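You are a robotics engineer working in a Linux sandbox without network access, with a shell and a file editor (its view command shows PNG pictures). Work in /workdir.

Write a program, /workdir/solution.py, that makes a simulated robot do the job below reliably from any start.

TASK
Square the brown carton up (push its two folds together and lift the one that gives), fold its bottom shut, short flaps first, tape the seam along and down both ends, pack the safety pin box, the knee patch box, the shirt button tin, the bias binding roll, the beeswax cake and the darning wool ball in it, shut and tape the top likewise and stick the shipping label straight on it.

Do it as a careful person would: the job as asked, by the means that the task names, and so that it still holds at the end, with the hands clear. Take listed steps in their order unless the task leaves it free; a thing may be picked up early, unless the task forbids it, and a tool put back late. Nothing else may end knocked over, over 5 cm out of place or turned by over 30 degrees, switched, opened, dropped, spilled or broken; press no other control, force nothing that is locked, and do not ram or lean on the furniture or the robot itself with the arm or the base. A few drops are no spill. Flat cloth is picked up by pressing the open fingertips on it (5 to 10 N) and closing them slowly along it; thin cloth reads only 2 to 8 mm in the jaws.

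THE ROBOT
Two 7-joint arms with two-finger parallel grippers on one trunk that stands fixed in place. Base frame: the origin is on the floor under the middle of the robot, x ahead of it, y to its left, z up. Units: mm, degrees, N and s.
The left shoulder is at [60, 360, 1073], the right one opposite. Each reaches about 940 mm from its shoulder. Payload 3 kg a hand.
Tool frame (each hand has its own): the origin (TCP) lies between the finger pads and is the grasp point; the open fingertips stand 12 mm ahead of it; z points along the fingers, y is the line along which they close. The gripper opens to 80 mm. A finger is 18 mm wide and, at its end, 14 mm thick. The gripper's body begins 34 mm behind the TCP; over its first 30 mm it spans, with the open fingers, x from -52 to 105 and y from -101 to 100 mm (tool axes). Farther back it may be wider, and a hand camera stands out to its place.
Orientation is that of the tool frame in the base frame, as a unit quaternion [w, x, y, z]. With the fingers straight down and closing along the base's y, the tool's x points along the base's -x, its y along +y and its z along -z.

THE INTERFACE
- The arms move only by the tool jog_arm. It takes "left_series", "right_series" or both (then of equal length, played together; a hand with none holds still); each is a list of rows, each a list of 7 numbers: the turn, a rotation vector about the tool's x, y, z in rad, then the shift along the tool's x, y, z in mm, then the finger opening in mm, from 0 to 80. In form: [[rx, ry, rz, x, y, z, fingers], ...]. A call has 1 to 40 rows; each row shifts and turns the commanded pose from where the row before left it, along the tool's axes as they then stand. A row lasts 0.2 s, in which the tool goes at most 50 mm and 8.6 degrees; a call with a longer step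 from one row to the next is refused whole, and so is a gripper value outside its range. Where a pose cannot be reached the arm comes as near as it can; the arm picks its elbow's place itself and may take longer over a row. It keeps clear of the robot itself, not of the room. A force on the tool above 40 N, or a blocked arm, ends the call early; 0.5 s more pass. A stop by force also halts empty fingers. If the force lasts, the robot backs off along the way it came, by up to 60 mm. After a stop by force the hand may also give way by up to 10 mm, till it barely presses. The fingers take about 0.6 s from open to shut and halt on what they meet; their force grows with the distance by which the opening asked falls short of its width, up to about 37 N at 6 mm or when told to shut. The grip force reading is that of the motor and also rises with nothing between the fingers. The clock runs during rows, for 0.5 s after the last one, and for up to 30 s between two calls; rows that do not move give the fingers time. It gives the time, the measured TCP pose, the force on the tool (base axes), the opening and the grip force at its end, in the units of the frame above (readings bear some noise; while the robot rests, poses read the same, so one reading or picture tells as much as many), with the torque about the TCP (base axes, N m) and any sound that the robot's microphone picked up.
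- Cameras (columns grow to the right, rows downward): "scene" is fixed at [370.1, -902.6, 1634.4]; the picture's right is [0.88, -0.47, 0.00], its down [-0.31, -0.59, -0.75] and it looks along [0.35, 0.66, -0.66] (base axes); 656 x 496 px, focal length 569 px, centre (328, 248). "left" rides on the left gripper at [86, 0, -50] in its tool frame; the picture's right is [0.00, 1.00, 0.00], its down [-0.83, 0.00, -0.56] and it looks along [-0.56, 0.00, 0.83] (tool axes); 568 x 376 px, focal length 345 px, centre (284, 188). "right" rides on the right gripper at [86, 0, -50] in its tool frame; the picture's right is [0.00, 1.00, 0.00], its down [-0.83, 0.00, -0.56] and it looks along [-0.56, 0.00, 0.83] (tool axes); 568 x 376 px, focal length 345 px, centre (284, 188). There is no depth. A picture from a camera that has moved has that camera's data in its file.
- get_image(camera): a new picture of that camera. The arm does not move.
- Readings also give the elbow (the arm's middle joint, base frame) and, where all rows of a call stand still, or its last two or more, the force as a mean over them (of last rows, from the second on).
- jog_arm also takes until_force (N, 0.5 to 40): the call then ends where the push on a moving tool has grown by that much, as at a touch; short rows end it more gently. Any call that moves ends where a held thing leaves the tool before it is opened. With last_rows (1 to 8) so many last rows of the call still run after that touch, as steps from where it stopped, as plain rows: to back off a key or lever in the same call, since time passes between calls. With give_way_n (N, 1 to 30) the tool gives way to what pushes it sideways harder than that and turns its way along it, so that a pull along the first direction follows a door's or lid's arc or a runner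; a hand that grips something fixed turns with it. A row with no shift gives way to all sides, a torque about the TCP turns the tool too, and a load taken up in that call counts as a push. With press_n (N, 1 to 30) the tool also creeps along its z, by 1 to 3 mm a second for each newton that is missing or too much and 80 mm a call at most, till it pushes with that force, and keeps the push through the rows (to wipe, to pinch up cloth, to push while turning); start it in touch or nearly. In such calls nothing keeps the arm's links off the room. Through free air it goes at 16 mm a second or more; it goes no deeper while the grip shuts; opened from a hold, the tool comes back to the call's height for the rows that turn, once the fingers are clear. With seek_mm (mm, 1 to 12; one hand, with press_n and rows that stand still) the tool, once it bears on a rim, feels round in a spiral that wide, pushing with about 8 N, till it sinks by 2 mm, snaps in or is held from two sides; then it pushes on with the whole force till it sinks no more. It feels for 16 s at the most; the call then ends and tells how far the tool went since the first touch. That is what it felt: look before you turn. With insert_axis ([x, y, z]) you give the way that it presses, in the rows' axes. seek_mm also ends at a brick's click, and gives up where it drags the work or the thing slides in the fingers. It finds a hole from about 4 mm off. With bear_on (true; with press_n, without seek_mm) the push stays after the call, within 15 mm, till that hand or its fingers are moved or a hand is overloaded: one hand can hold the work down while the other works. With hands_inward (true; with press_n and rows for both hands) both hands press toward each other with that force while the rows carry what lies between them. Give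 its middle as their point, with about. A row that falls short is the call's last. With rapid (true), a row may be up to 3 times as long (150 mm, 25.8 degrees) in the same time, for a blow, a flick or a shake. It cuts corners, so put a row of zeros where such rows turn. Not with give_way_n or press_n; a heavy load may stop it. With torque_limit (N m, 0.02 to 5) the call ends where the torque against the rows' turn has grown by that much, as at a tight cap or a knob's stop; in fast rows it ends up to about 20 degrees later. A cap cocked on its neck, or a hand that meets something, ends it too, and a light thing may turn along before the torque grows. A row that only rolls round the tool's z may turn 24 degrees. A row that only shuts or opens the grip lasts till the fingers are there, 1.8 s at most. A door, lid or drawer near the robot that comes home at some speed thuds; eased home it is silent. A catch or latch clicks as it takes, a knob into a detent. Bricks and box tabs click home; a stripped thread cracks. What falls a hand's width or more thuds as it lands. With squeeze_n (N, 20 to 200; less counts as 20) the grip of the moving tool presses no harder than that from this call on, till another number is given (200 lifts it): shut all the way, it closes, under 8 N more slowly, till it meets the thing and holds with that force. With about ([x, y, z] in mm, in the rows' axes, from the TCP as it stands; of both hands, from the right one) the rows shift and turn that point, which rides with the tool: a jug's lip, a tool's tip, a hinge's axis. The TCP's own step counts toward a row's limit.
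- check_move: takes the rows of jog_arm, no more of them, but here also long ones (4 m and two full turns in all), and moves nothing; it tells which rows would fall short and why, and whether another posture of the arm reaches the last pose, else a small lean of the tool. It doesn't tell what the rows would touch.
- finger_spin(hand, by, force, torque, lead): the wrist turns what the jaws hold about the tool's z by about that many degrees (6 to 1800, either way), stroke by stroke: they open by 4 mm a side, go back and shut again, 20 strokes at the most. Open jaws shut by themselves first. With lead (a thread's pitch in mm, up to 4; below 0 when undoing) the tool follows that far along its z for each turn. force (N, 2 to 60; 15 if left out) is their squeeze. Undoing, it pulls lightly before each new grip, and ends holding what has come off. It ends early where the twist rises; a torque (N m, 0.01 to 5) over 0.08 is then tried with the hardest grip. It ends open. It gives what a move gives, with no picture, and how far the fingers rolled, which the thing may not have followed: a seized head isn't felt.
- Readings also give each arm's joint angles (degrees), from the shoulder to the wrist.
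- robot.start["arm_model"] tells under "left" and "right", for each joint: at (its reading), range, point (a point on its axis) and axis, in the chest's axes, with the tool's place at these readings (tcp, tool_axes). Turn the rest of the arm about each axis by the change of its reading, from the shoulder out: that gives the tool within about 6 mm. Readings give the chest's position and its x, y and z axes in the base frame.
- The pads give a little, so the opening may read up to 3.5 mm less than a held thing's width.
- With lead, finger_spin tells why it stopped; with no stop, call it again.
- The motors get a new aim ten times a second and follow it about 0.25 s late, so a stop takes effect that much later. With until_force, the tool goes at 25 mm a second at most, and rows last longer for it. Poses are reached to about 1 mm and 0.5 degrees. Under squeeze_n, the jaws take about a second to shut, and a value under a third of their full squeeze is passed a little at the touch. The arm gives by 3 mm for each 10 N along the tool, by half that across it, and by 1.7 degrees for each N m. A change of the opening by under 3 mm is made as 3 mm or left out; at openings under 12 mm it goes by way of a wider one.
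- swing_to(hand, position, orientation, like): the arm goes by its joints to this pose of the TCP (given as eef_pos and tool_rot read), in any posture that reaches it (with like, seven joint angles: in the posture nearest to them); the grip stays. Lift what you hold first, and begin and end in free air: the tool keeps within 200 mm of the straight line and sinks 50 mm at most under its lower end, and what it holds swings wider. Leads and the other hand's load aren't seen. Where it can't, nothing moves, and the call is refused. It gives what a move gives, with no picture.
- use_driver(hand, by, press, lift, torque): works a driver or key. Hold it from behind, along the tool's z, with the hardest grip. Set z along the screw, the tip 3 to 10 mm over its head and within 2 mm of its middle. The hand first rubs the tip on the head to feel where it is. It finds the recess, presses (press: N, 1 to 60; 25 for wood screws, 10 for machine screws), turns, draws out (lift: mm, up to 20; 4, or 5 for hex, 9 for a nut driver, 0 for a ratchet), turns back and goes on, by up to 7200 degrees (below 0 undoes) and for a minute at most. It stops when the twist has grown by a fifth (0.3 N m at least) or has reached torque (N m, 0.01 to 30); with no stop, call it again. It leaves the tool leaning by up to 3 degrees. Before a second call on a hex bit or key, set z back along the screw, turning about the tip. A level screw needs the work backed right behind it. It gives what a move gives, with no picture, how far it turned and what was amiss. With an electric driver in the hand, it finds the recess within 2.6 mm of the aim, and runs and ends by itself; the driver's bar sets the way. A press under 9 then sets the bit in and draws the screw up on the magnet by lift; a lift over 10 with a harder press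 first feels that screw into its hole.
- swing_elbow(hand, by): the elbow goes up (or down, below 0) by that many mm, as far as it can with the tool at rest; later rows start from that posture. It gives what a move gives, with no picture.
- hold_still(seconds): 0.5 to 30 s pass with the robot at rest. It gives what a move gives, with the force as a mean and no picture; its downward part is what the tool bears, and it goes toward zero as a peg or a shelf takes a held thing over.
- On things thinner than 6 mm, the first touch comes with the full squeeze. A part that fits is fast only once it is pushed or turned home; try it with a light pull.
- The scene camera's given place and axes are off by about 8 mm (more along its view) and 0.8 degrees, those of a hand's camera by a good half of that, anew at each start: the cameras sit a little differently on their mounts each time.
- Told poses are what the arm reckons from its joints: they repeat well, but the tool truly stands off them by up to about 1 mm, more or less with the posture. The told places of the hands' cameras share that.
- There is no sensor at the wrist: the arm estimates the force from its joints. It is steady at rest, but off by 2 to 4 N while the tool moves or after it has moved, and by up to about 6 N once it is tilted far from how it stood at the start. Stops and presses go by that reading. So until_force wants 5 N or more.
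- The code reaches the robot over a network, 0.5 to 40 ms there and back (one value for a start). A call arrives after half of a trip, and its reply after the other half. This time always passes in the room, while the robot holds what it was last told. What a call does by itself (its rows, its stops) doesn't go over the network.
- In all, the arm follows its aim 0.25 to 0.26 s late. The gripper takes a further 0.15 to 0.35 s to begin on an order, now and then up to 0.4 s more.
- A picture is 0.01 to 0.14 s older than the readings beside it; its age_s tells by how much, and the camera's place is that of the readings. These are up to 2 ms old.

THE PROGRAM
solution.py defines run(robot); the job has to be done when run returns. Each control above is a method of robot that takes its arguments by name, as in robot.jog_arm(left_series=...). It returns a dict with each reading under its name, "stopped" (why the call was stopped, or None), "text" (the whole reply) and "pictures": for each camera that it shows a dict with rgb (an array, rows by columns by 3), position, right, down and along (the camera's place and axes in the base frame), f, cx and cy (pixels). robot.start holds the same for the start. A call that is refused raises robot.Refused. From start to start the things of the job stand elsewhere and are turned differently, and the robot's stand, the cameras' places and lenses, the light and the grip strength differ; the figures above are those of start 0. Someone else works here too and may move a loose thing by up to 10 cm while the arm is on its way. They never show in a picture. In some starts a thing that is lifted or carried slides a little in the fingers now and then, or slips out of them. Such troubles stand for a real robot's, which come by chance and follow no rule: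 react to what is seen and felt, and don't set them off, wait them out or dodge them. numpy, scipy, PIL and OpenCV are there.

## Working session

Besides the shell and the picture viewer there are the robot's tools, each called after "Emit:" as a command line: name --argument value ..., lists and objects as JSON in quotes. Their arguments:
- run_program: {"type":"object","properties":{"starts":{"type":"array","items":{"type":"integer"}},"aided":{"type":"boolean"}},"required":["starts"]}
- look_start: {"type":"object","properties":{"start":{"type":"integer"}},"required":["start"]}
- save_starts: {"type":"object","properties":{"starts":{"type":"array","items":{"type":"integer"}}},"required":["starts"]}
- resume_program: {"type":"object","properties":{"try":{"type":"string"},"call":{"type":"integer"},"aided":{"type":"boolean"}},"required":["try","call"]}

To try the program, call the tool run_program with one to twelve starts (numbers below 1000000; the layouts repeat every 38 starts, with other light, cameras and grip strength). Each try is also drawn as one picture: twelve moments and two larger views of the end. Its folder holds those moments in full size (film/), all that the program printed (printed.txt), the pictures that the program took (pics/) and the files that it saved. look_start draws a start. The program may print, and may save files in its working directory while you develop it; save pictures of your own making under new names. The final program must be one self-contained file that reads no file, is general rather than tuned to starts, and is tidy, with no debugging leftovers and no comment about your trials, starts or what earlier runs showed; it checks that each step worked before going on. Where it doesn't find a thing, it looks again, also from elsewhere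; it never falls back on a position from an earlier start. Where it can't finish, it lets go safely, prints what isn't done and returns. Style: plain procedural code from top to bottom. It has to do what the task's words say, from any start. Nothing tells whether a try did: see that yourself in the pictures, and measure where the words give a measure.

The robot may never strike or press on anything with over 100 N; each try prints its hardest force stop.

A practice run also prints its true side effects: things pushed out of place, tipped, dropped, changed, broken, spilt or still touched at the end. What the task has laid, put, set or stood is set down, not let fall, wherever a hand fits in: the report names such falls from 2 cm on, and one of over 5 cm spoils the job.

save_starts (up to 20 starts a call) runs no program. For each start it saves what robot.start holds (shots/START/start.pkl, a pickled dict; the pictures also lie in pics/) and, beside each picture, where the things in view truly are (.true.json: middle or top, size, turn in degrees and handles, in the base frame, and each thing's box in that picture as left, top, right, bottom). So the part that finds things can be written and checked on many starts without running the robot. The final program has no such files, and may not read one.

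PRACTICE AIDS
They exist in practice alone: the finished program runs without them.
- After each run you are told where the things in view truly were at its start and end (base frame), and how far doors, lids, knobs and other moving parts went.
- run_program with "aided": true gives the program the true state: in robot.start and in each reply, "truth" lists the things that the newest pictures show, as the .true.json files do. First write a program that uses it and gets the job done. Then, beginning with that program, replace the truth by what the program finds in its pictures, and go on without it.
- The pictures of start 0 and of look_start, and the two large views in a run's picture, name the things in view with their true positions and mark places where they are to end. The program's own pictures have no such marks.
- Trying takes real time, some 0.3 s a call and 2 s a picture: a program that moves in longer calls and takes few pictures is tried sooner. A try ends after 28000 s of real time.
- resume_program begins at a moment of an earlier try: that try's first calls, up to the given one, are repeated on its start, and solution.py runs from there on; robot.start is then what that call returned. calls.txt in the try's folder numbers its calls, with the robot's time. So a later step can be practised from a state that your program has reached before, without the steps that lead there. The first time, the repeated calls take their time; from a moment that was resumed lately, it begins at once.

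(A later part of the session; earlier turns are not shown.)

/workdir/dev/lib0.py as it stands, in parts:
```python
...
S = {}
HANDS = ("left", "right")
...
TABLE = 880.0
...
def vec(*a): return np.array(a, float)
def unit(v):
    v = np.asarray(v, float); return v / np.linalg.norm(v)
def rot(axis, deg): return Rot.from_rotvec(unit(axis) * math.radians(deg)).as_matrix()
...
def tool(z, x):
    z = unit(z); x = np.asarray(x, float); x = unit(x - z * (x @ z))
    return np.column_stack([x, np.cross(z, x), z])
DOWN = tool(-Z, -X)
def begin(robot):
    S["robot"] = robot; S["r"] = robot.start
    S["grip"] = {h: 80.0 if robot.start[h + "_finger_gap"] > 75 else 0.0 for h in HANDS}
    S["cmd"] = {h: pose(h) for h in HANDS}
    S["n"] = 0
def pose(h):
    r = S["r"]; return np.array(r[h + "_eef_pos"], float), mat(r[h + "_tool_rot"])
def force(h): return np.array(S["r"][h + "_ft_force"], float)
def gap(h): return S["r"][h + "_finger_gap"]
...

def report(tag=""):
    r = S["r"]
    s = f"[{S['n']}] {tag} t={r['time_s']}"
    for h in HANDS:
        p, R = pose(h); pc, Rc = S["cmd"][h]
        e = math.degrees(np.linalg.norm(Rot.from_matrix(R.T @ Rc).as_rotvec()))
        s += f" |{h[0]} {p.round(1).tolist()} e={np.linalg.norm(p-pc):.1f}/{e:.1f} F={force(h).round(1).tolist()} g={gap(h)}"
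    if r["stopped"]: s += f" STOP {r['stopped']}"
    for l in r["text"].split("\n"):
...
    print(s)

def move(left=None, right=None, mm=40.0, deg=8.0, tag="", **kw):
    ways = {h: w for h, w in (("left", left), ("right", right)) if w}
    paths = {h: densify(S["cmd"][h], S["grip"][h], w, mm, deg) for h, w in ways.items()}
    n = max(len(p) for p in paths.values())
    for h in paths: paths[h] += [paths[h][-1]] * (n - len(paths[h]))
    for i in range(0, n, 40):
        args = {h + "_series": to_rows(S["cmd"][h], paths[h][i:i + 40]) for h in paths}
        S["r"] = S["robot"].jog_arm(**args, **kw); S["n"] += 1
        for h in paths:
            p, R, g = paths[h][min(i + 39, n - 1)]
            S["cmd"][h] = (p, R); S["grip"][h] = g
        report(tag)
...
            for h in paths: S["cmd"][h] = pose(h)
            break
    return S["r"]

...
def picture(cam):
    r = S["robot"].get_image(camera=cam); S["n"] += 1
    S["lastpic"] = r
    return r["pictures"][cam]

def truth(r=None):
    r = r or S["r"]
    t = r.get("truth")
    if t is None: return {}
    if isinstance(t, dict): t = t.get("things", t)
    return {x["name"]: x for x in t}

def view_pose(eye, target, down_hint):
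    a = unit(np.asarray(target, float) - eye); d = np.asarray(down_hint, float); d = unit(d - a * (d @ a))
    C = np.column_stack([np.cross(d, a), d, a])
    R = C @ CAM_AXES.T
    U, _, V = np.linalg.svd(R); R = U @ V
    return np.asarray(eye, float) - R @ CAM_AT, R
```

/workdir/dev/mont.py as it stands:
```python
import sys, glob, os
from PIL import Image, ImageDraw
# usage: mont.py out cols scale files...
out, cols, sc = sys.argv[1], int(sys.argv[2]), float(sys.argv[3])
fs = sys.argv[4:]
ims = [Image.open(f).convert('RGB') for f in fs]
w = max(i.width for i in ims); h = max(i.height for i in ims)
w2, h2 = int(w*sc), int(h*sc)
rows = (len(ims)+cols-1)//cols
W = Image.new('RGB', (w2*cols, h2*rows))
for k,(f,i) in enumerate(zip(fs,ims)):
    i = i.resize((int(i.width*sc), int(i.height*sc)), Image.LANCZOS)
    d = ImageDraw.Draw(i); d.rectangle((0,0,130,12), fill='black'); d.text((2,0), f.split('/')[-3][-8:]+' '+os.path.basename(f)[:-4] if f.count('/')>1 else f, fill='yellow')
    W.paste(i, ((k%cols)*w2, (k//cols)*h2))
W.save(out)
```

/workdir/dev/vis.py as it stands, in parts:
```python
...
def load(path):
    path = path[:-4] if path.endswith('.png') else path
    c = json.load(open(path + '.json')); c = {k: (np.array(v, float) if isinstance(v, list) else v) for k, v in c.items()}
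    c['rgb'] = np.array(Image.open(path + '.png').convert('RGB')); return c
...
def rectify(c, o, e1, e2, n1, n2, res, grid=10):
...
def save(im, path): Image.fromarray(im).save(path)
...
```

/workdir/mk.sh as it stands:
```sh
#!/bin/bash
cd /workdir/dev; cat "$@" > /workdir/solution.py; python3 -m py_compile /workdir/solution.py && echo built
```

View /tmp/a.png

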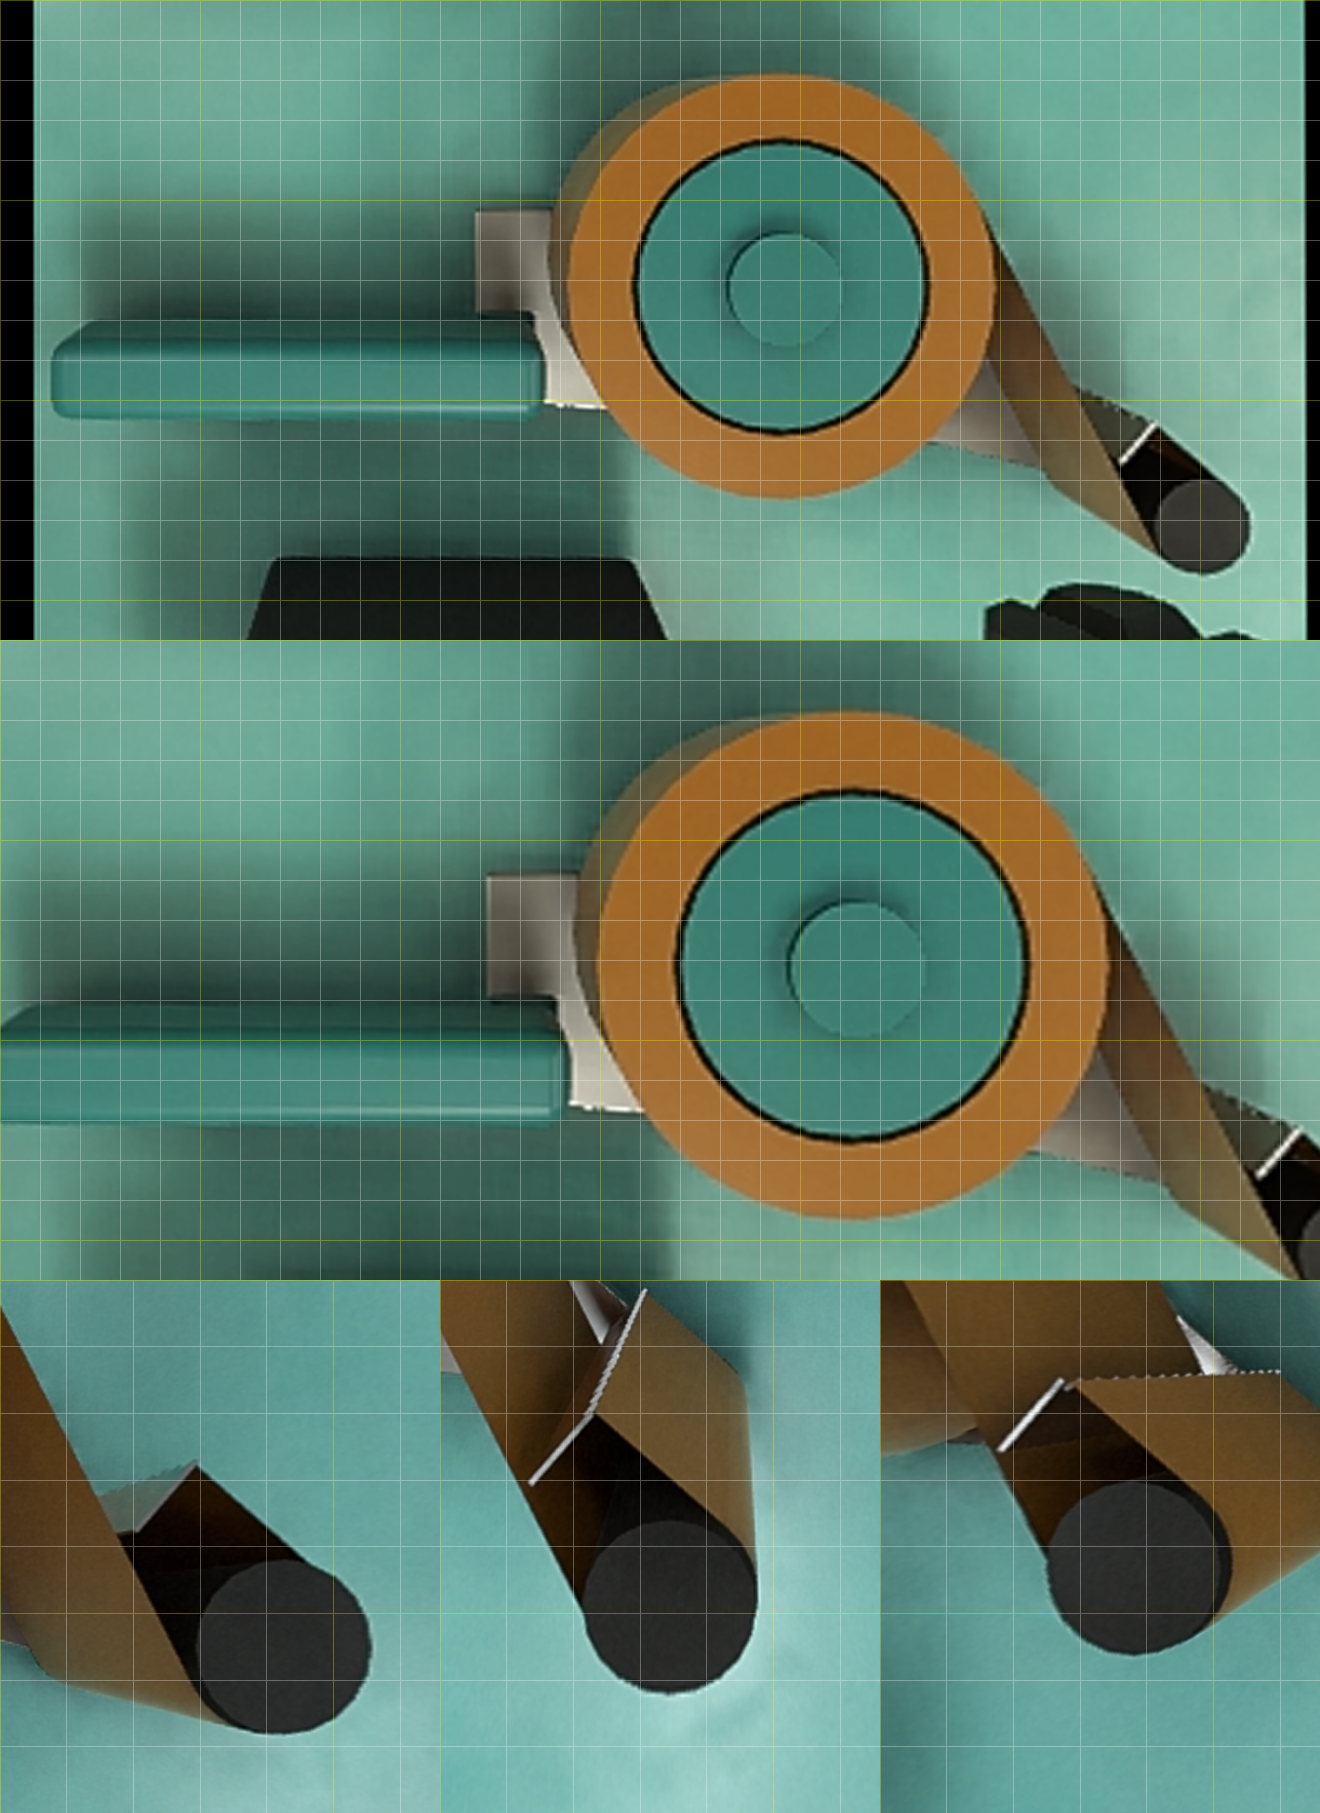

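```bash
cd /workdir/dev && python3 - <<'EOF'
s=open('lib0.py').read()
s=s.replace('''        if "sound" in l or "heard" in l: s += " " + l
''','''        k = l.split(":")[0]
        if not (k.startswith(("left_", "right_", "chest", "time_s")) or "joints allow" in k): s += " <" + l + ">"
''')
s=s.replace('''        if S["r"]["stopped"]:
            for h in paths: S["cmd"][h] = pose(h)
            break
''','''        if S["r"]["stopped"] or any(np.linalg.norm(pose(h)[0] - S["cmd"][h][0]) > 20 for h in paths):
            for h in paths: S["cmd"][h] = pose(h)
            break
''')
open('lib0.py','w').write(s)
EOF
cat > e3.py <<'EOF'
def run(robot):
    begin(robot)
    P = vec(500, -100, 1150)
    move(right=[(P, DOWN)])
    move(left=[view_pose(vec(500, 200, 1220), vec(500, -100, 1220), Z)]); picture("left")
    move(right=[(P, rot(Z, 90) @ DOWN)]); picture("left")
    move(right=[(P, rot(Z, 90) @ DOWN, 0)]); picture("left"); picture("right")
    move(right=[(P, DOWN), (P, rot(Z, -90) @ DOWN, 0)]); picture("left")
    move(right=[(P, DOWN)]); picture("left")
    # is a call relative to the commanded or the measured pose?
    move(left=[(vec(500, 300, 1200), DOWN)], right=[(vec(740, -200, 1000), DOWN), (vec(740, -200, 900), DOWN)])
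    move(right=[(vec(740, -200, 888), DOWN)], mm=3, tag="press")
    for i in range(3): move(right=[(None,)], tag="zero")
    move(right=[(vec(740, -200, 920), DOWN)], tag="up")
    move(right=[(vec(740, -200, 880), DOWN)], mm=3, until_force=6, tag="touch")
    for i in range(2): move(right=[(None,)], tag="zero")
    move(right=[(vec(740, -200, 920), DOWN)], tag="up")
    print(robot.check_move(right_series=[[0, 0, 0, -300, 0, 0, 0]]))
EOF
/workdir/mk.sh lib0.py e3.py
```

```text
built
```

Emit:
run_program --starts '[2]' --aided true

```text
start 2: the program ran to its end; ended at 30 s after 23 calls; force stops 0; side effects: none; picture: runs/006_start2/film.png
truly, at the start (base frame, mm): brown carton middle [535.0, -10.0, 882.0], turned -90.0 degrees; safety pin box middle [464.0, 275.0, 896.0], turned -13.0 degrees; brown carton inside top [495.0, -10.0, 958.0], turned -90.0 degrees; knee patch box middle [552.0, 248.0, 898.0], turned -21.0 degrees; shirt button tin middle [640.0, 221.0, 897.0], turned -13.0 degrees; bias binding roll middle [490.0, 363.0, 899.0], turned -21.0 degrees; beeswax cake middle [578.0, 336.0, 896.0], turned -13.0 degrees; darning wool ball middle [666.0, 309.0, 901.0], turned -21.0 degrees; shipping label middle [484.0, -510.0, 955.0], turned -90.0 degrees; order tray middle [565.0, 292.0, 887.0], turned -17.0 degrees; rubber stamp middle [570.0, 560.0, 919.0], turned -90.0 degrees; repair ticket middle [470.0, 560.0, 881.0], turned -90.0 degrees; brown carton back wall middle [535.0, -160.0, 891.0], turned to 178.0 degrees (shut 90.0, open 0.0); brown carton back bottom flap middle [451.0, -160.0, 891.0], turned to 0.0 degrees (shut 90.0, open 0.0); brown carton left wall middle [535.0, 25.0, 888.0], turned to 2.0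 degrees (shut 90.0, open 0.0); brown carton front bottom flap middle [451.0, -10.0, 882.0], turned to 0.0 degrees (shut 90.0, open 0.0)
truly, at the end (base frame, mm): safety pin box middle [464.0, 275.0, 896.0], turned -13.0 degrees; knee patch box middle [552.0, 248.0, 898.0], turned -21.0 degrees; shirt button tin middle [640.0, 221.0, 897.0], turned -13.0 degrees; bias binding roll middle [490.0, 363.0, 899.0], turned -21.0 degrees; beeswax cake middle [578.0, 336.0, 896.0], turned -13.0 degrees; darning wool ball middle [666.0, 309.0, 901.0], turned -21.0 degrees; shipping label middle [484.0, -510.0, 955.0], turned -90.0 degrees; brown carton right top flap middle [615.0, -195.0, 884.0], turned to -0.0 degrees (shut 90.0, open 0.0); brown carton back top flap middle [619.0, -160.0, 891.0], turned to 0.0 degrees (shut 90.0, open 0.0); brown carton right wall middle [535.0, -195.0, 884.0], turned to 2.0 degrees (shut 90.0, open 0.0); brown carton back wall middle [535.0, -160.0, 891.0], turned to 178.0 degrees (shut 90.0, open 0.0); teal tape gun middle [560.0, -370.0, 909.0], turned 0.0 degrees; brown carton front top flap middle [619.0, -10.0, 882.0], turned to 0.0 degrees (shut 90.0, open 0.0); brown carton left top flap middle [615.0, 25.0, 888.0], turned to 0.0 degrees (shut 90.0, open 0.0); leaflet middle [1030.0, -228.0, 1013.0], turned -90.0 degrees; brown carton right bottom flap middle [455.0, -195.0, 884.0], turned to -0.0 degrees (shut 90.0, open 0.0)
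truly, parts that move: brown carton back wall turns from 90 (shut) to 0 (open) degrees: 178 at the start, 178 to 178 on the way, 178 at the end; brown carton back bottom flap turns from 90 (shut) to 0 (open) degrees: 0 at the start, 0 to 0 on the way, 0 at the end; brown carton left wall turns from 90 (shut) to 0 (open) degrees: 2 at the start, 2 to 2 on the way, 2 at the end; brown carton front bottom flap turns from 90 (shut) to 0 (open) degrees: 0 at the start, 0 to 0 on the way, 0 at the end; brown carton right wall turns from 90 (shut) to 0 (open) degrees: 2 at the start, 2 to 2 on the way, 2 at the end; brown carton right bottom flap turns from 90 (shut) to 0 (open) degrees: -0 at the start, -0 to -0 on the way, -0 at the end; brown carton back top flap turns from 90 (shut) to 0 (open) degrees: 0 at the start, 0 to 0 on the way, 0 at the end; brown carton left bottom flap turns from 90 (shut) to 0 (open) degrees: 0 at the start, 0 to 0 on the way, 0 at the end
'yaw': -90.0}, {'name': 'knee patch box', 'centre': [552.0, 248.0, 898.0], 'size': [66.0, 48.0, 26.0], 'yaw': -21.0, 'tilt': 0, 'foot_top_z': [885.0, 911.0]}, {'name': 'shirt button tin', 'centre': [640.0, 221.0, 897.0], 'size': [50.0, 50.0, 24.0], 'yaw': -13.0, 'tilt': 0, 'foot_top_z': [885.0, 909.0]}, {'name': 'bias binding roll', 'centre': [490.0, 363.0, 899.0], 'size': [50.0, 50.0, 28.0], 'yaw': -21.0, 'tilt': 0, 'foot_top_z': [885.0, 913.0]}, {'name': 'beeswax cake', 'centre': [578.0, 336.0, 896.0], 'size': [42.0, 48.0, 22.0], 'yaw': -13.0, 'tilt': 0, 'foot_top_z': [885.0, 907.0]}, {'name': 'darning wool ball', 'centre': [666.0, 309.0, 901.0], 'size': [52.0, 52.0, 32.0], 'yaw': -21.0, 'tilt': 0, 'foot_top_z': [885.0, 917.0]}, {'name': 'shipping label', 'centre': [484.0, -510.0, 955.0], 'size': [76.0, 114.0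, 0.0], 'yaw': -90.0, 'tilt': 0, 'foot_top_z': [954.0, 956.0]}, {'name': 'brown carton right top flap', 'centre': [615.0, -195.0, 884.0], 'handles': [[645.0, -195.0, 884.0]], 'moves': 'turns', 'axis': [0.0, -1.0, 0.03], 'pivot': [577.0, -195.0, 884.0], 'now': -0.0, 'shut_open': [90.0, 0.0]}, {'name': 'brown carton back top flap', 'centre': [619.0, -160.0, 891.0], 'handles': [[649.0, -160.0, 891.0]], 'moves': 'turns', 'axis': [0.0, 1.0, 0.0], 'pivot': [581.0, -160.0, 891.0], 'now': 0.0, 'shut_open': [90.0, 0.0]}, {'name': 'brown carton right wall', 'centre': [535.0, -195.0, 884.0], 'moves': 'turns', 'axis': [-1.0, 0.0, 0.0], 'pivot': [535.0, -120.0, 883.0], 'now': 2.0, 'shut_open': [90.0, 0.0]}, {'name': 'brown carton back wall', 'centre': [535.0, -160.0, 891.0], 'moves': 'turns', 'axis': [-1.0, 0.0, 0.0], 'pivot': [535.0, -270.0, 889.0], 'now': 178.0, 'shut_open': [90.0, 0.0]}, {'name': 'teal tape gun', 'centre': [560.0, -370.0, 909.0], 'size': [307.0, 125.0, 58.0], 'yaw': 0.0, 'tilt': 0, 'foot_top_z': [880.0, 938.0], 'handles': [[466.0, -387.0, 909.0]]}, {'name': 'brown carton front top flap', 'centre': [619.0, -10.0, 882.0], 'handles': [[649.0, -10.0, 882.0]], 'moves': 'turns', 'axis': [0.0, -1.0, 0.0], 'pivot': [581.0, -10.0, 882.0], 'now': 0.0, 'shut_open': [90.0, 0.0]}, {'name': 'brown carton left top flap', 'centre': [615.0, 25.0, 888.0], 'handles': [[645.0, 25.0, 888.0]], 'moves': 'turns', 'axis': [0.0, 1.0, -0.03], 'pivot': [577.0, 25.0, 888.0], 'now': 0.0, 'shut_open': [90.0, 0.0]}, {'name': 'leaflet', 'centre': [1030.0, -228.0, 1013.0], 'size': [420.0, 193.0, 265.0], 'yaw': -90.0, 'tilt': 0, 'foot_top_z': [880.0, 1145.0]}], 'pictures': {}}
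```

```bash
cd /workdir; cut -c1-420 runs/006_start2/printed.txt; ls runs/006_start2/pics/*.png; python3 dev/mont.py /tmp/a.png 3 1.0 $(ls runs/006_start2/pics/*.png | sed -n 4,9p)
```

```text
[1]  t=0.9 |l [500.7, 349.9, 1120.4] e=0.2/0.0 F=[-0.3, 1.1, -0.2] g=79.9 |r [499.9, -100.7, 1150.3] e=0.8/0.1 F=[-1.2, 0.5, 0.9] g=79.9
[2]  t=4.1 |l [500.2, 110.3, 1263.9] e=1.0/0.3 F=[2.1, -3.5, -1.7] g=79.9 |r [499.8, -100.4, 1150.4] e=0.6/0.0 F=[-0.7, 0.5, -0.9] g=79.9
[4]  t=7.1 |l [500.4, 110.4, 1263.7] e=0.9/0.4 F=[2.4, -2.0, -0.9] g=79.9 |r [499.9, -99.9, 1150.1] e=0.2/0.2 F=[1.4, -1.0, -0.3] g=79.9
[6]  t=8.7 |l [500.4, 110.4, 1263.7] e=0.9/0.4 F=[2.3, -2.1, -0.9] g=79.9 |r [499.9, -99.9, 1150.0] e=0.1/0.2 F=[1.3, -1.1, -0.4] g=0.0
[9]  t=14.2 |l [500.3, 110.4, 1263.7] e=0.8/0.4 F=[1.9, -2.0, -0.7] g=79.9 |r [500.0, -100.1, 1150.1] e=0.1/0.3 F=[-0.2, 0.3, 0.5] g=0.0
[11]  t=17.2 |l [500.4, 110.4, 1263.7] e=0.9/0.4 F=[1.9, -1.9, -0.7] g=79.9 |r [500.2, -99.9, 1149.8] e=0.3/0.4 F=[0.7, -1.2, 0.4] g=0.0
[13]  t=20.4 |l [499.5, 300.1, 1200.0] e=0.5/0.4 F=[-0.7, -0.8, -0.2] g=79.9 |r [739.1, -200.0, 900.0] e=0.9/0.0 F=[-1.1, -1.4, 0.3] g=0.0
[14] press t=21.7 |l [499.4, 299.8, 1200.0] e=0.6/0.4 F=[-0.2, 0.1, 0.3] g=79.9 |r [739.8, -200.2, 892.4] e=4.4/0.0 F=[-2.8, -1.6, 10.4] g=0.0
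[15] zero t=22.4 |l [499.4, 299.8, 1199.9] e=0.6/0.4 F=[-0.2, 0.0, 0.3] g=79.9 |r [739.8, -200.2, 892.4] e=4.4/0.0 F=[-3.2, -1.6, 10.8] g=0.0
[16] zero t=23.2 |l [499.4, 299.8, 1200.0] e=0.6/0.5 F=[-0.3, 0.0, 0.2] g=79.9 |r [739.8, -200.2, 892.4] e=4.4/0.0 F=[-3.4, -1.5, 10.8] g=0.0
[17] zero t=23.9 |l [499.4, 299.8, 1200.0] e=0.6/0.4 F=[-0.3, 0.0, 0.2] g=79.9 |r [739.8, -200.2, 892.4] e=4.4/0.0 F=[-3.4, -1.6, 10.8] g=0.0
[18] up t=24.7 |l [499.9, 299.8, 1199.8] e=0.3/0.4 F=[-1.3, 0.1, 0.4] g=79.9 |r [739.9, -200.4, 918.8] e=1.3/0.1 F=[1.3, 1.3, 0.7] g=0.0
[19] touch t=27.6 |l [499.5, 299.8, 1199.9] e=0.5/0.4 F=[-1.5, -0.3, 0.1] g=79.9 |r [740.1, -200.0, 892.3] e=12.3/0.1 F=[0.5, -0.5, 1.4] g=0.0 STOP stopped in row 12 (right hand): the force on the tool changed by as much as was asked; the commanded pose now lies on the row's line, as far along as the tool got <stopped in row 12 (right hand): the force on the tool changed by as much as was asked; the commanded pose no
[20] zero t=28.4 |l [499.5, 299.8, 1199.9] e=0.5/0.4 F=[-1.5, -0.3, 0.1] g=79.9 |r [740.1, -200.0, 892.3] e=0.0/0.1 F=[0.2, -0.3, 1.3] g=0.0
[21] zero t=29.1 |l [499.5, 299.8, 1199.9] e=0.5/0.4 F=[-1.5, -0.4, 0.1] g=79.9 |r [740.1, -200.0, 892.3] e=0.0/0.1 F=[0.2, -0.2, 1.3] g=0.0
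[22] up t=29.8 |l [499.7, 299.8, 1199.9] e=0.4/0.4 F=[-1.1, -0.7, 0.1] g=79.9 |r [739.7, -200.4, 919.8] e=0.5/0.1 F=[1.2, 1.0, 0.0] g=0.0
{'stopped': None, 'text': 'right hand would fall short: row 1 (row 1: the arm is stretched; short by 190.0 mm and 0.0 degrees; no clear posture reaches the last pose from here)', 'right hand would fall short': 'row 1 (row 1: the arm is stretched; short by 190.0 mm and 0.0 degrees; no clear posture reaches the last pose from here)', 'truth': [{'name': 'safety pin box', 'centre': [464.0, 275.0, 896.0], 'size': [62.0, 4
runs/006_start2/pics/000_left.png
runs/006_start2/pics/000_right.png
runs/006_start2/pics/000_scene.png
runs/006_start2/pics/003_left.png
runs/006_start2/pics/006_left.png
runs/006_start2/pics/008_left.png
runs/006_start2/pics/009_right.png
runs/006_start2/pics/012_left.png
runs/006_start2/pics/014_left.png
```

View /tmp/a.png

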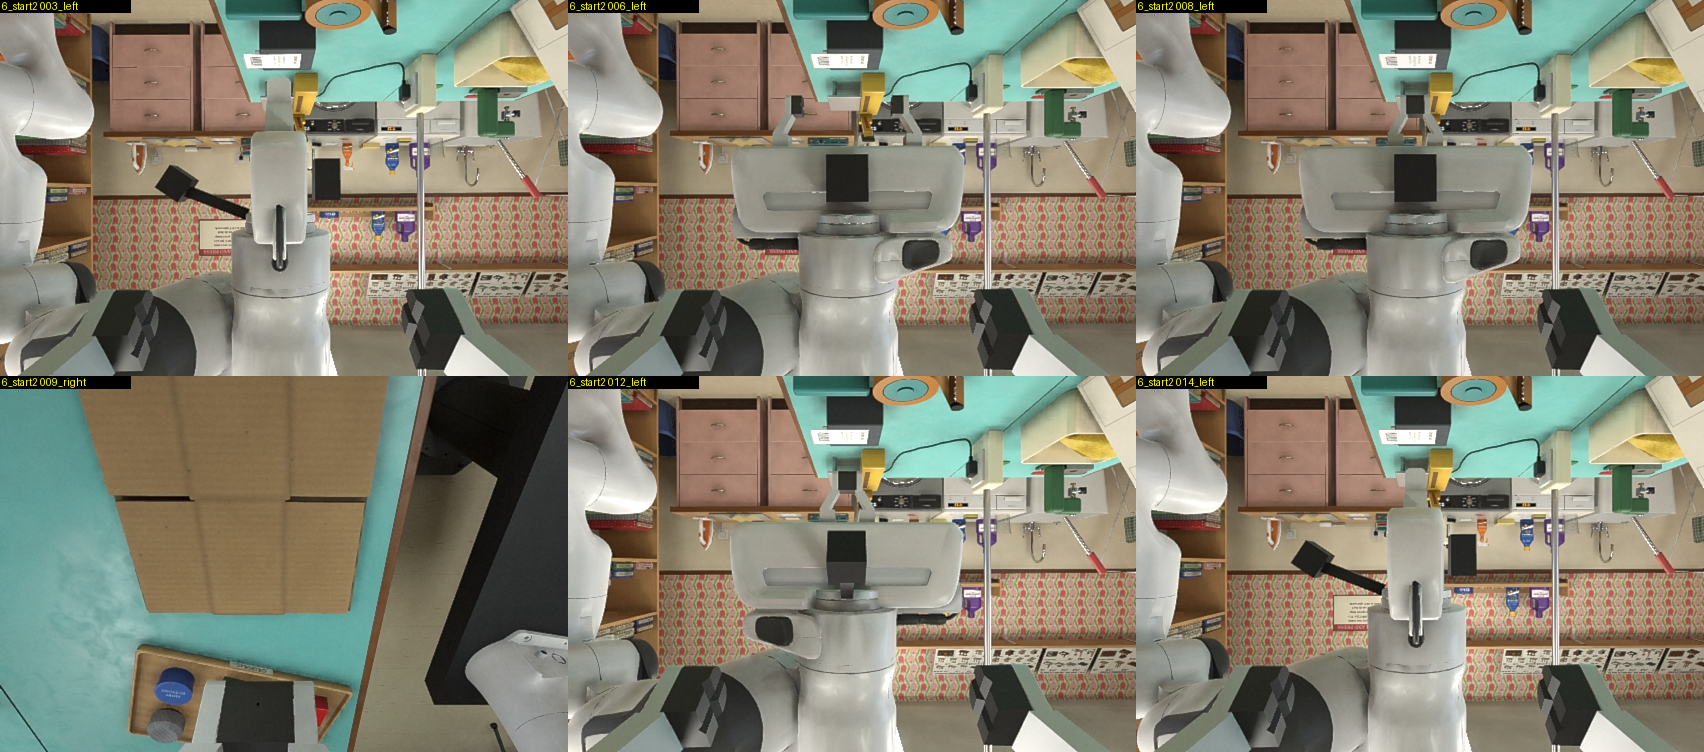

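```bash
cd /workdir/dev && python3 -c "
from vis import *
d='/workdir/runs/006_start2/pics/'
ims=[]
for n,y in (('014_left',-100),('006_left',-100+10),('012_left',-100+10)):
    c=load(d+n)
    ims.append(rectify(c,(500-150,y,1150+200),(1,0,0),(0,0,-1),300,230,0.5))
save(np.hstack(ims),'/tmp/a.png')
"
```

```text
(no output)
```

View /tmp/a.png

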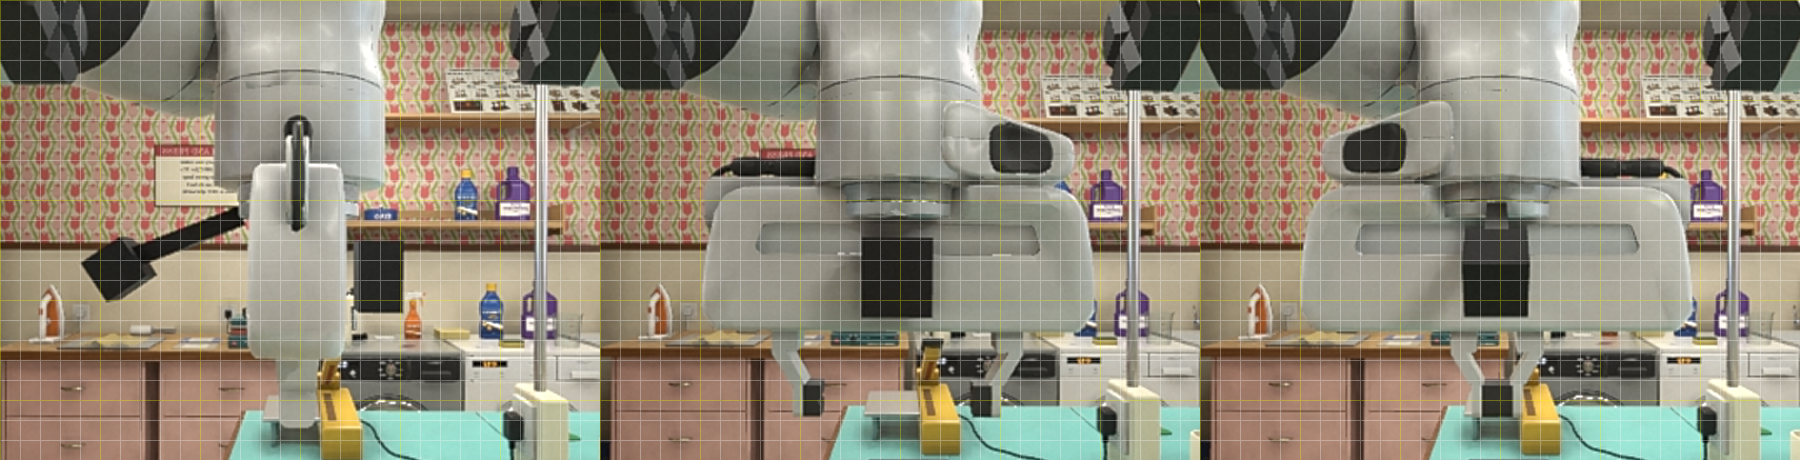

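```bash
cd /workdir/dev && cat >> lib0.py <<'EOF'

def lean(d, t, cam=-1):
    """Tool that points down and t degrees toward d; camera on d's side (cam=1) or the other."""
    z = -Z * math.cos(math.radians(t)) + unit(d) * math.sin(math.radians(t))
    return tool(z, cam * (unit(d) * math.cos(math.radians(t)) + Z * math.sin(math.radians(t))))
def at(point, R, local):
    """Pose that puts the tool's local point there."""
    return np.asarray(point, float) - R @ np.asarray(local, float), R
def carton(tag="", r=None):
    T = truth(r); c = T.get("brown carton")
    s = f"   carton {tag}: " + (f"{c['centre']} yaw {c['yaw']} tilt {c['tilt']} " if c else "")
    for n, t in sorted(T.items()):
        if "now" in t and "carton" in n: s += "".join(w[0] for w in n.split()[2:]).upper() + ("k" if "back" in n else "") + f"={t['now']:.0f} "
    print(s)
def wait(s):
    S["r"] = S["robot"].hold_still(seconds=s); S["n"] += 1
EOF
cat > e4.py <<'EOF'
def run(robot):
    begin(robot)
    c = vec(655, 56, TABLE); u = rot(Z, -54) @ X; w = np.cross(Z, u)
    RL, RR = lean(u, 22), lean(-u, 22)
    tip = vec(-9, 0, 12)
    L = lambda s, z, g=40: (*at(c + u * s + Z * z, RL, tip), g)
    Rr = lambda s, z, g=40: (*at(c + u * s + Z * z, RR, tip), g)
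    move(left=[L(-125, 150)], right=[Rr(275, 150)])
    picture("scene"); picture("left"); picture("right")
    move(left=[L(-120, 8.5)], right=[Rr(270, 8.5)], mm=20); carton()
    move(left=[L(-110, 8.5)], right=[Rr(262, 8.5)], mm=3); carton()
    move(right=[Rr(250, 8.5)], mm=3, until_force=6); carton()
    picture("scene")
EOF
sed -i 's/8\.5/1.5/g' e4.py; python3 - <<'EOF'
s=open('/workdir/dev/e4.py').read()
s=s.replace("tip = vec(-9, 0, 12)","tip = vec(-9, 0, 12)\n    lift = 18 * math.sin(math.radians(22))").replace("Z * z, RL","Z * (z + lift), RL").replace("Z * z, RR","Z * (z + lift), RR")
open('/workdir/dev/e4.py','w').write(s)
EOF
cat e4.py | head -12
```

```text
def run(robot):
    begin(robot)
    c = vec(655, 56, TABLE); u = rot(Z, -54) @ X; w = np.cross(Z, u)
    RL, RR = lean(u, 22), lean(-u, 22)
    tip = vec(-9, 0, 12)
    lift = 18 * math.sin(math.radians(22))
    L = lambda s, z, g=40: (*at(c + u * s + Z * (z + lift), RL, tip), g)
    Rr = lambda s, z, g=40: (*at(c + u * s + Z * (z + lift), RR, tip), g)
    move(left=[L(-125, 150)], right=[Rr(275, 150)])
    picture("scene"); picture("left"); picture("right")
    move(left=[L(-120, 1.5)], right=[Rr(270, 1.5)], mm=20); carton()
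    move(left=[L(-110, 1.5)], right=[Rr(262, 1.5)], mm=3); carton()
```

```bash
cd /workdir/dev && cat > e4.py <<'EOF'
def run(robot):
    begin(robot)
    c = vec(655, 56, TABLE); u = rot(Z, -54) @ X; w = np.cross(Z, u)
    RL, RR = lean(u, 0), lean(-u, 0)
    tip = vec(-9, 0, 12)
    L = lambda s, z, g=40: (*at(c + u * s + Z * z, RL, tip), g)
    Rr = lambda s, z, g=40: (*at(c + u * s + Z * z, RR, tip), g)
    move(left=[L(-125, 150)], right=[Rr(275, 150)])
    picture("scene"); picture("left"); picture("right")
    move(left=[L(-120, 1)], right=[Rr(270, 1)], mm=20); carton()
    move(left=[L(-110, 1)], right=[Rr(263, 1)], mm=3); carton()
    move(right=[Rr(250, 1)], mm=3, until_force=6); carton()
    picture("scene")
    s0 = (pose("right")[0] + RR @ tip - c) @ u
    print("s0", s0)
    def arc(a): return Rr(s0 - 1.5 - 150 * (1 - math.cos(math.radians(a))), 1 + 150 * (math.sin(math.radians(a)) - math.sin(math.radians(2))))
    move(right=[arc(2)]); carton()
    move(right=[arc(a) for a in range(3, 11)]); carton()
    move(right=[arc(a) for a in range(12, 26, 2)]); carton()
    move(right=[arc(a) for a in range(27, 46, 3)]); carton()
    picture("scene"); picture("left"); picture("right")
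EOF
/workdir/mk.sh lib0.py e4.py
```

```text
built
```

Emit:
run_program --starts '[8]' --aided true

```text
start 8: the program ran to its end; ended at 16 s after 15 calls; force stops 0; side effects: kit box right is still touched; kit box left is still touched; picture: runs/007_start8/film.png
truly, at the start (base frame, mm): brown carton middle [655.0, 56.0, 882.0], turned -54.0 degrees; safety pin box middle [681.0, 374.0, 896.0], turned -27.0 degrees; brown carton inside top [623.0, 33.0, 958.0], turned -54.0 degrees; knee patch box middle [760.0, 327.0, 898.0], turned -35.0 degrees; shirt button tin middle [839.0, 280.0, 897.0], turned -27.0 degrees; bias binding roll middle [728.0, 453.0, 899.0], turned -35.0 degrees; beeswax cake middle [807.0, 406.0, 896.0], turned -27.0 degrees; darning wool ball middle [886.0, 359.0, 901.0], turned -35.0 degrees; shipping label middle [669.0, -505.0, 955.0], turned -89.0 degrees; brown carton back bottom flap middle [675.0, -115.0, 891.0], turned to 0.0 degrees (shut 90.0, open 0.0); brown carton front bottom flap middle [587.0, 7.0, 882.0], turned to 0.0 degrees (shut 90.0, open 0.0); brown carton left bottom flap middle [570.0, 37.0, 888.0], turned to 0.0 degrees (shut 90.0, open 0.0); brown carton back wall middle [743.0, -65.0, 891.0], turned to 178.0 degrees (shut 90.0, open 0.0); brown carton left wall middle [635.0, 84.0, 888.0], turned to 2.0 degrees (shut 90.0, open 0.0); teal tape gun middle [729.0, -338.0, 909.0], turned 7.0 degrees; brown carton back top flap middle [811.0, -16.0, 891.0], turned to 0.0 degrees (shut 90.0, open 0.0)
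truly, at the end (base frame, mm): brown carton middle [645.0, 67.0, 915.0], turned -54.0 degrees; safety pin box middle [681.0, 374.0, 896.0], turned -27.0 degrees; brown carton inside top [600.0, 63.0, 988.0], turned -54.0 degrees; knee patch box middle [760.0, 327.0, 898.0], turned -35.0 degrees; shirt button tin middle [839.0, 280.0, 897.0], turned -27.0 degrees; bias binding roll middle [728.0, 453.0, 899.0], turned -35.0 degrees; beeswax cake middle [807.0, 406.0, 896.0], turned -27.0 degrees; darning wool ball middle [886.0, 359.0, 901.0], turned -35.0 degrees; shipping label middle [669.0, -505.0, 955.0], turned -89.0 degrees; brown carton left wall middle [625.0, 96.0, 910.0], turned to 2.0 degrees (shut 90.0, open 0.0); brown carton right wall middle [748.0, -76.0, 973.0], turned to 2.0 degrees (shut 90.0, open 0.0); brown carton left top flap middle [690.0, 143.0, 910.0], turned to 0.0 degrees (shut 90.0, open 0.0); brown carton left bottom flap middle [560.0, 50.0, 910.0], turned to 0.0 degrees (shut 90.0, open 0.0); brown carton right bottom flap middle [683.0, -122.0, 973.0], turned to -0.0 degrees (shut 90.0, open 0.0); brown carton right top flap middle [813.0, -29.0, 973.0], turned to -0.0 degrees (shut 90.0, open 0.0); brown carton back wall middle [727.0, -47.0, 969.0], turned to 178.0 degrees (shut 90.0, open 0.0)
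truly, parts that move: brown carton back bottom flap turns from 90 (shut) to 0 (open) degrees: 0 at the start, 0 to 0 on the way, 0 at the end; brown carton front bottom flap turns from 90 (shut) to 0 (open) degrees: 0 at the start, 0 to 0 on the way, 0 at the end; brown carton left bottom flap turns from 90 (shut) to 0 (open) degrees: 0 at the start, 0 to 0 on the way, 0 at the end; brown carton back wall turns from 90 (shut) to 0 (open) degrees: 178 at the start, 178 to 178 on the way, 178 at the end; brown carton left wall turns from 90 (shut) to 0 (open) degrees: 2 at the start, 2 to 2 on the way, 2 at the end; brown carton back top flap turns from 90 (shut) to 0 (open) degrees: 0 at the start, 0 to 0 on the way, 0 at the end; brown carton left top flap turns from 90 (shut) to 0 (open) degrees: 0 at the start, 0 to 0 on the way, 0 at the end; brown carton right wall turns from 90 (shut) to 0 (open) degrees: 2 at the start, 2 to 2 on the way, 2 at the end
[1]  t=4.0 |l [576.6, 163.7, 1041.9] e=0.8/0.3 F=[-1.5, 1.3, 0.7] g=40.0 |r [822.3, -174.2, 1041.7] e=0.6/0.1 F=[0.5, -0.5, -2.9] g=40.0
[5]  t=6.3 |l [579.2, 160.3, 893.0] e=0.1/0.1 F=[-0.5, 1.4, -0.6] g=40.0 |r [818.5, -170.3, 892.8] e=0.8/0.2 F=[0.7, 0.1, -1.6] g=40.0
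   carton : [655.0, 56.0, 882.0] yaw -54.0 tilt 0 BBFk=0 BWk=178 LBF=0 LTF=0 LW=2 RBF=-0 RTF=-0 RW=2 
[6]  t=7.7 |l [584.9, 151.6, 892.5] e=0.9/0.1 F=[0.0, 0.5, -0.4] g=40.0 |r [815.1, -164.8, 893.4] e=0.9/0.1 F=[-0.1, 0.7, -1.3] g=40.0
   carton : [655.0, 56.0, 882.0] yaw -54.0 tilt 0 BWk=178 FBF=0 LBF=0 LTF=0 LW=2 RBF=-0 RTF=-0 RW=2 
[7]  t=9.1 |l [584.5, 153.2, 892.6] e=1.2/0.1 F=[0.0, 1.1, 0.4] g=40.0 |r [811.8, -161.6, 893.8] e=9.3/0.2 F=[-0.3, 0.5, -1.1] g=40.0 STOP stopped in row 5 (right hand): the force on the tool changed by as much as was asked; the commanded pose now lies on the row's line, as far along as the tool got <stopped in row 5 (right hand): the force on the tool changed by as much as was asked; the commanded pose now lies on the row's line, as far along as the tool got>
   carton : [654.0, 57.0, 882.0] yaw -54.0 tilt 0 BBFk=0 BWk=178 LBF=0 LTF=0 LW=2 RBF=-0 RTF=-0 RW=2 
s0 259.20682553544833
[9]  t=9.9 |l [584.2, 153.8, 892.5] e=1.8/0.1 F=[-1.2, 2.5, 0.5] g=40.0 |r [812.5, -159.9, 893.0] e=0.8/0.2 F=[0.5, -1.7, -0.3] g=40.0
   carton : [654.0, 58.0, 882.0] yaw -54.0 tilt 0 BWk=178 LBF=0 LTF=0 LW=2 RBF=-0 RTF=-0 RW=2 
[10]  t=12.0 |l [583.9, 154.3, 892.4] e=2.4/0.1 F=[-2.1, 4.1, 0.5] g=40.0 |r [811.4, -159.0, 913.6] e=1.5/0.2 F=[1.3, -3.4, -3.6] g=40.0
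   carton : [654.0, 58.0, 888.0] yaw -54.0 tilt 3 BWk=178 LBF=0 LTF=0 LW=2 RBF=-0 RTF=-0 RW=2 
[11]  t=13.9 |l [583.0, 156.2, 892.3] e=4.5/0.2 F=[-5.7, 9.4, 1.8] g=40.0 |r [807.1, -154.4, 949.4] e=5.9/0.4 F=[7.0, -9.0, -1.1] g=40.0
   carton : [652.0, 61.0, 898.0] yaw -54.0 tilt 9 BWk=178 LBF=0 LTF=0 LW=2 RBF=-0 RTF=-0 RW=2 
[12]  t=15.9 |l [580.6, 161.8, 892.4] e=10.5/0.7 F=[-16.3, 22.3, 6.0] g=40.0 |r [793.9, -140.6, 1001.2] e=19.6/1.1 F=[18.3, -24.7, 7.1] g=40.0
   carton : [646.0, 67.0, 915.0] yaw -54.0 tilt 18 BWk=178 LBF=0 LTF=0 LW=2 RBF=-0 RTF=-0 RW=2
```

```bash
cd /workdir; ls runs/007_start8/pics/*.png; python3 dev/mont.py /tmp/a.png 2 1.3 $(ls runs/007_start8/pics/*.png | tail -6 | grep -v scene)
```

```text
runs/007_start8/pics/000_left.png
runs/007_start8/pics/000_right.png
runs/007_start8/pics/000_scene.png
runs/007_start8/pics/002_scene.png
runs/007_start8/pics/003_left.png
runs/007_start8/pics/004_right.png
runs/007_start8/pics/009_scene.png
runs/007_start8/pics/015_scene.png
runs/007_start8/pics/016_left.png
runs/007_start8/pics/017_right.png
```

View /tmp/a.png

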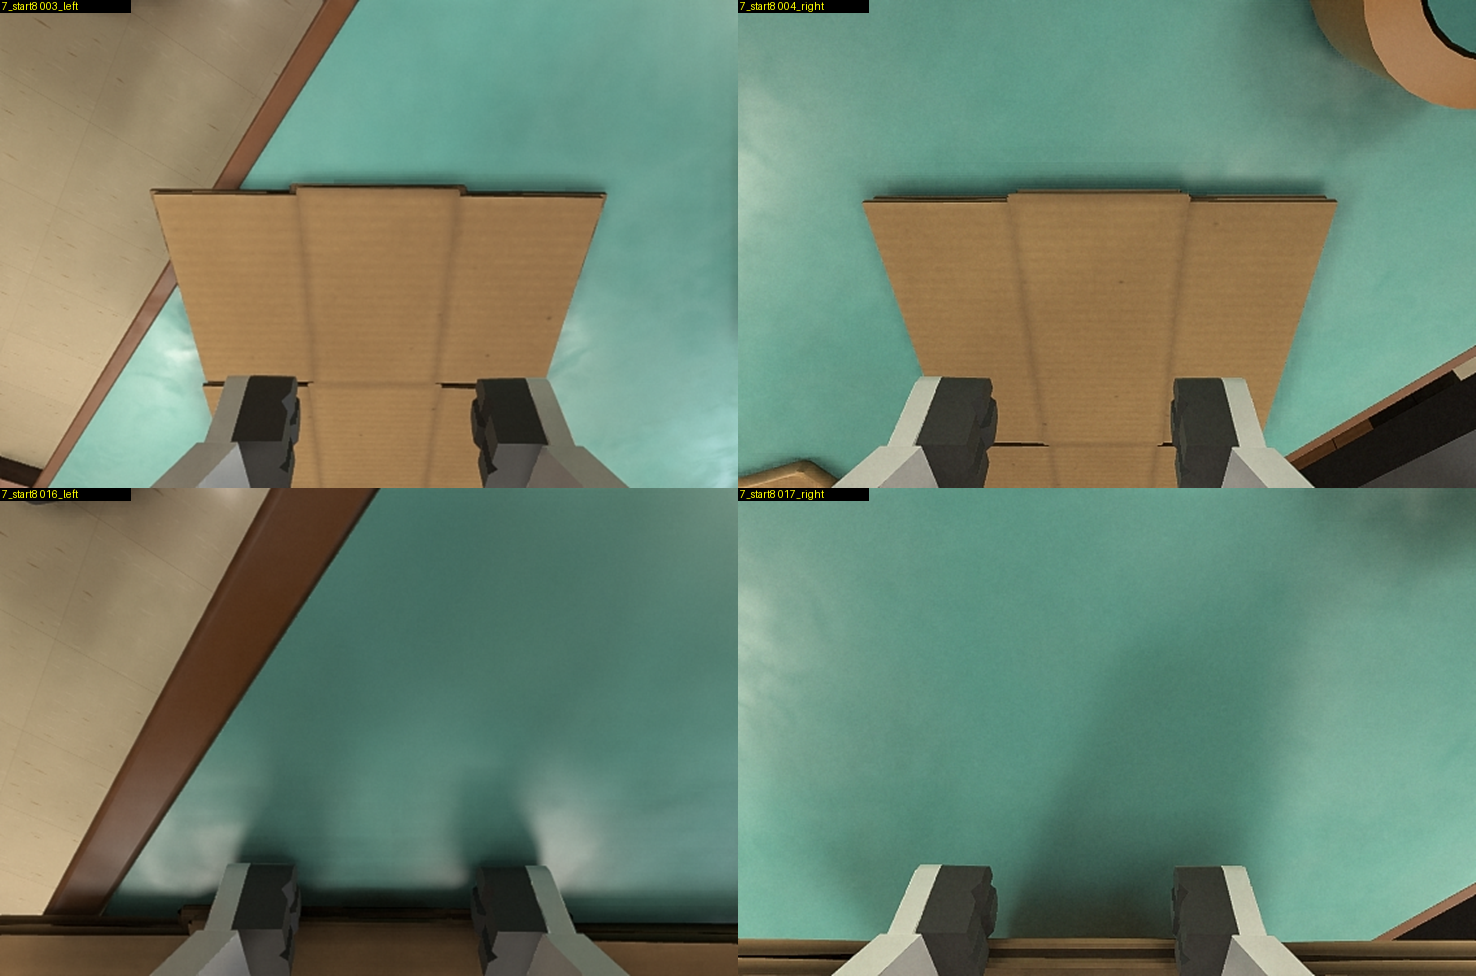

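```bash
cd /workdir/dev && python3 - <<'EOF'
s=open('lib0.py').read()
a=s.index('def report'); b=s.index('def move')
s=s[:a]+'''def report(tag=""):
    r = S["r"]
    s = f"[{S['n']}] {tag} t={r['time_s']:.0f}"
    for h in HANDS:
        p, R = pose(h); pc, Rc = S["cmd"][h]
        e = math.degrees(np.linalg.norm(Rot.from_matrix(R.T @ Rc).as_rotvec()))
        s += f" |{h[0]} {p[0]:.0f},{p[1]:.0f},{p[2]:.1f} e={np.linalg.norm(p-pc):.1f}/{e:.1f} F={force(h)[0]:.1f},{force(h)[1]:.1f},{force(h)[2]:.1f} g={gap(h)}"
    for l in r["text"].split("\\n"):
        k = l.split(":")[0]
        if not (k.startswith(("left_", "right_", "chest", "time_s")) or "joints allow" in k): s += " <" + l[:170].split("; the commanded pose")[0] + ">"
    log(s)
def log(*a):
    with open("log.txt", "a") as f: print(*a, file=f)

'''+s[b:]
s=s.replace('''    print(s)
def wait''','''    log(s)
def wait''')
open('lib0.py','w').write(s)
EOF
cat > e5.py <<'EOF'
def run(robot):
    begin(robot)
    c = vec(655, 56, TABLE); u = rot(Z, -54) @ X; w = np.cross(Z, u)
    tip = vec(-9, 0, 12)
    for name, tL, zL, tR, zR, off, g in (("out/in", 8, 2.8, -6, 0.5, 0, 40), ("out/outhigh", 8, 2.8, 10, 9.5, 0, 40), ("flaps", -5, 0.5, 3, 1.5, 85, 20), ("flaps2", 8, 2.8, -6, 0.5, 85, 20)):
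        log("=====", name)
        RL, RR = lean(u, tL), lean(-u, tR)
        L = lambda s, z: (*at(c + u * s + Z * z + w * off, RL, tip), g)
        Rr = lambda s, z: (*at(c + u * s + Z * z + w * off, RR, tip), g)
        move(left=[L(-125, 40)], right=[Rr(275, 40)])
        if name == "out/in": picture("scene"); picture("left"); picture("right")
        move(left=[L(-120, zL)], right=[Rr(270, zR)], mm=20)
        k = 3 if off else 0
        move(left=[L(-107.5 + k, zL)], right=[Rr(257.5 - k, zR)], mm=3); carton()
        move(right=[Rr(257.5 - k, zR + 10)], mm=3); carton()
        for d in (2, 4, 6, 8):
            move(left=[L(-107.5 + k + d, zL)], right=[Rr(257.5 - k - d, zR + 10)], mm=1); carton()
        T = truth()
        if any(t["now"] > 3 for n, t in T.items() if n in ("brown carton left wall", "brown carton right wall")): break
        move(left=[L(-107.5 + k, zL)], right=[Rr(257.5 - k, zR + 10), Rr(257.5 - k, zR)], mm=3)
        move(left=[L(-120, zL)], right=[Rr(270, zR)], mm=3); carton()
    picture("scene")
EOF
/workdir/mk.sh lib0.py e5.py
```

```text
built
```

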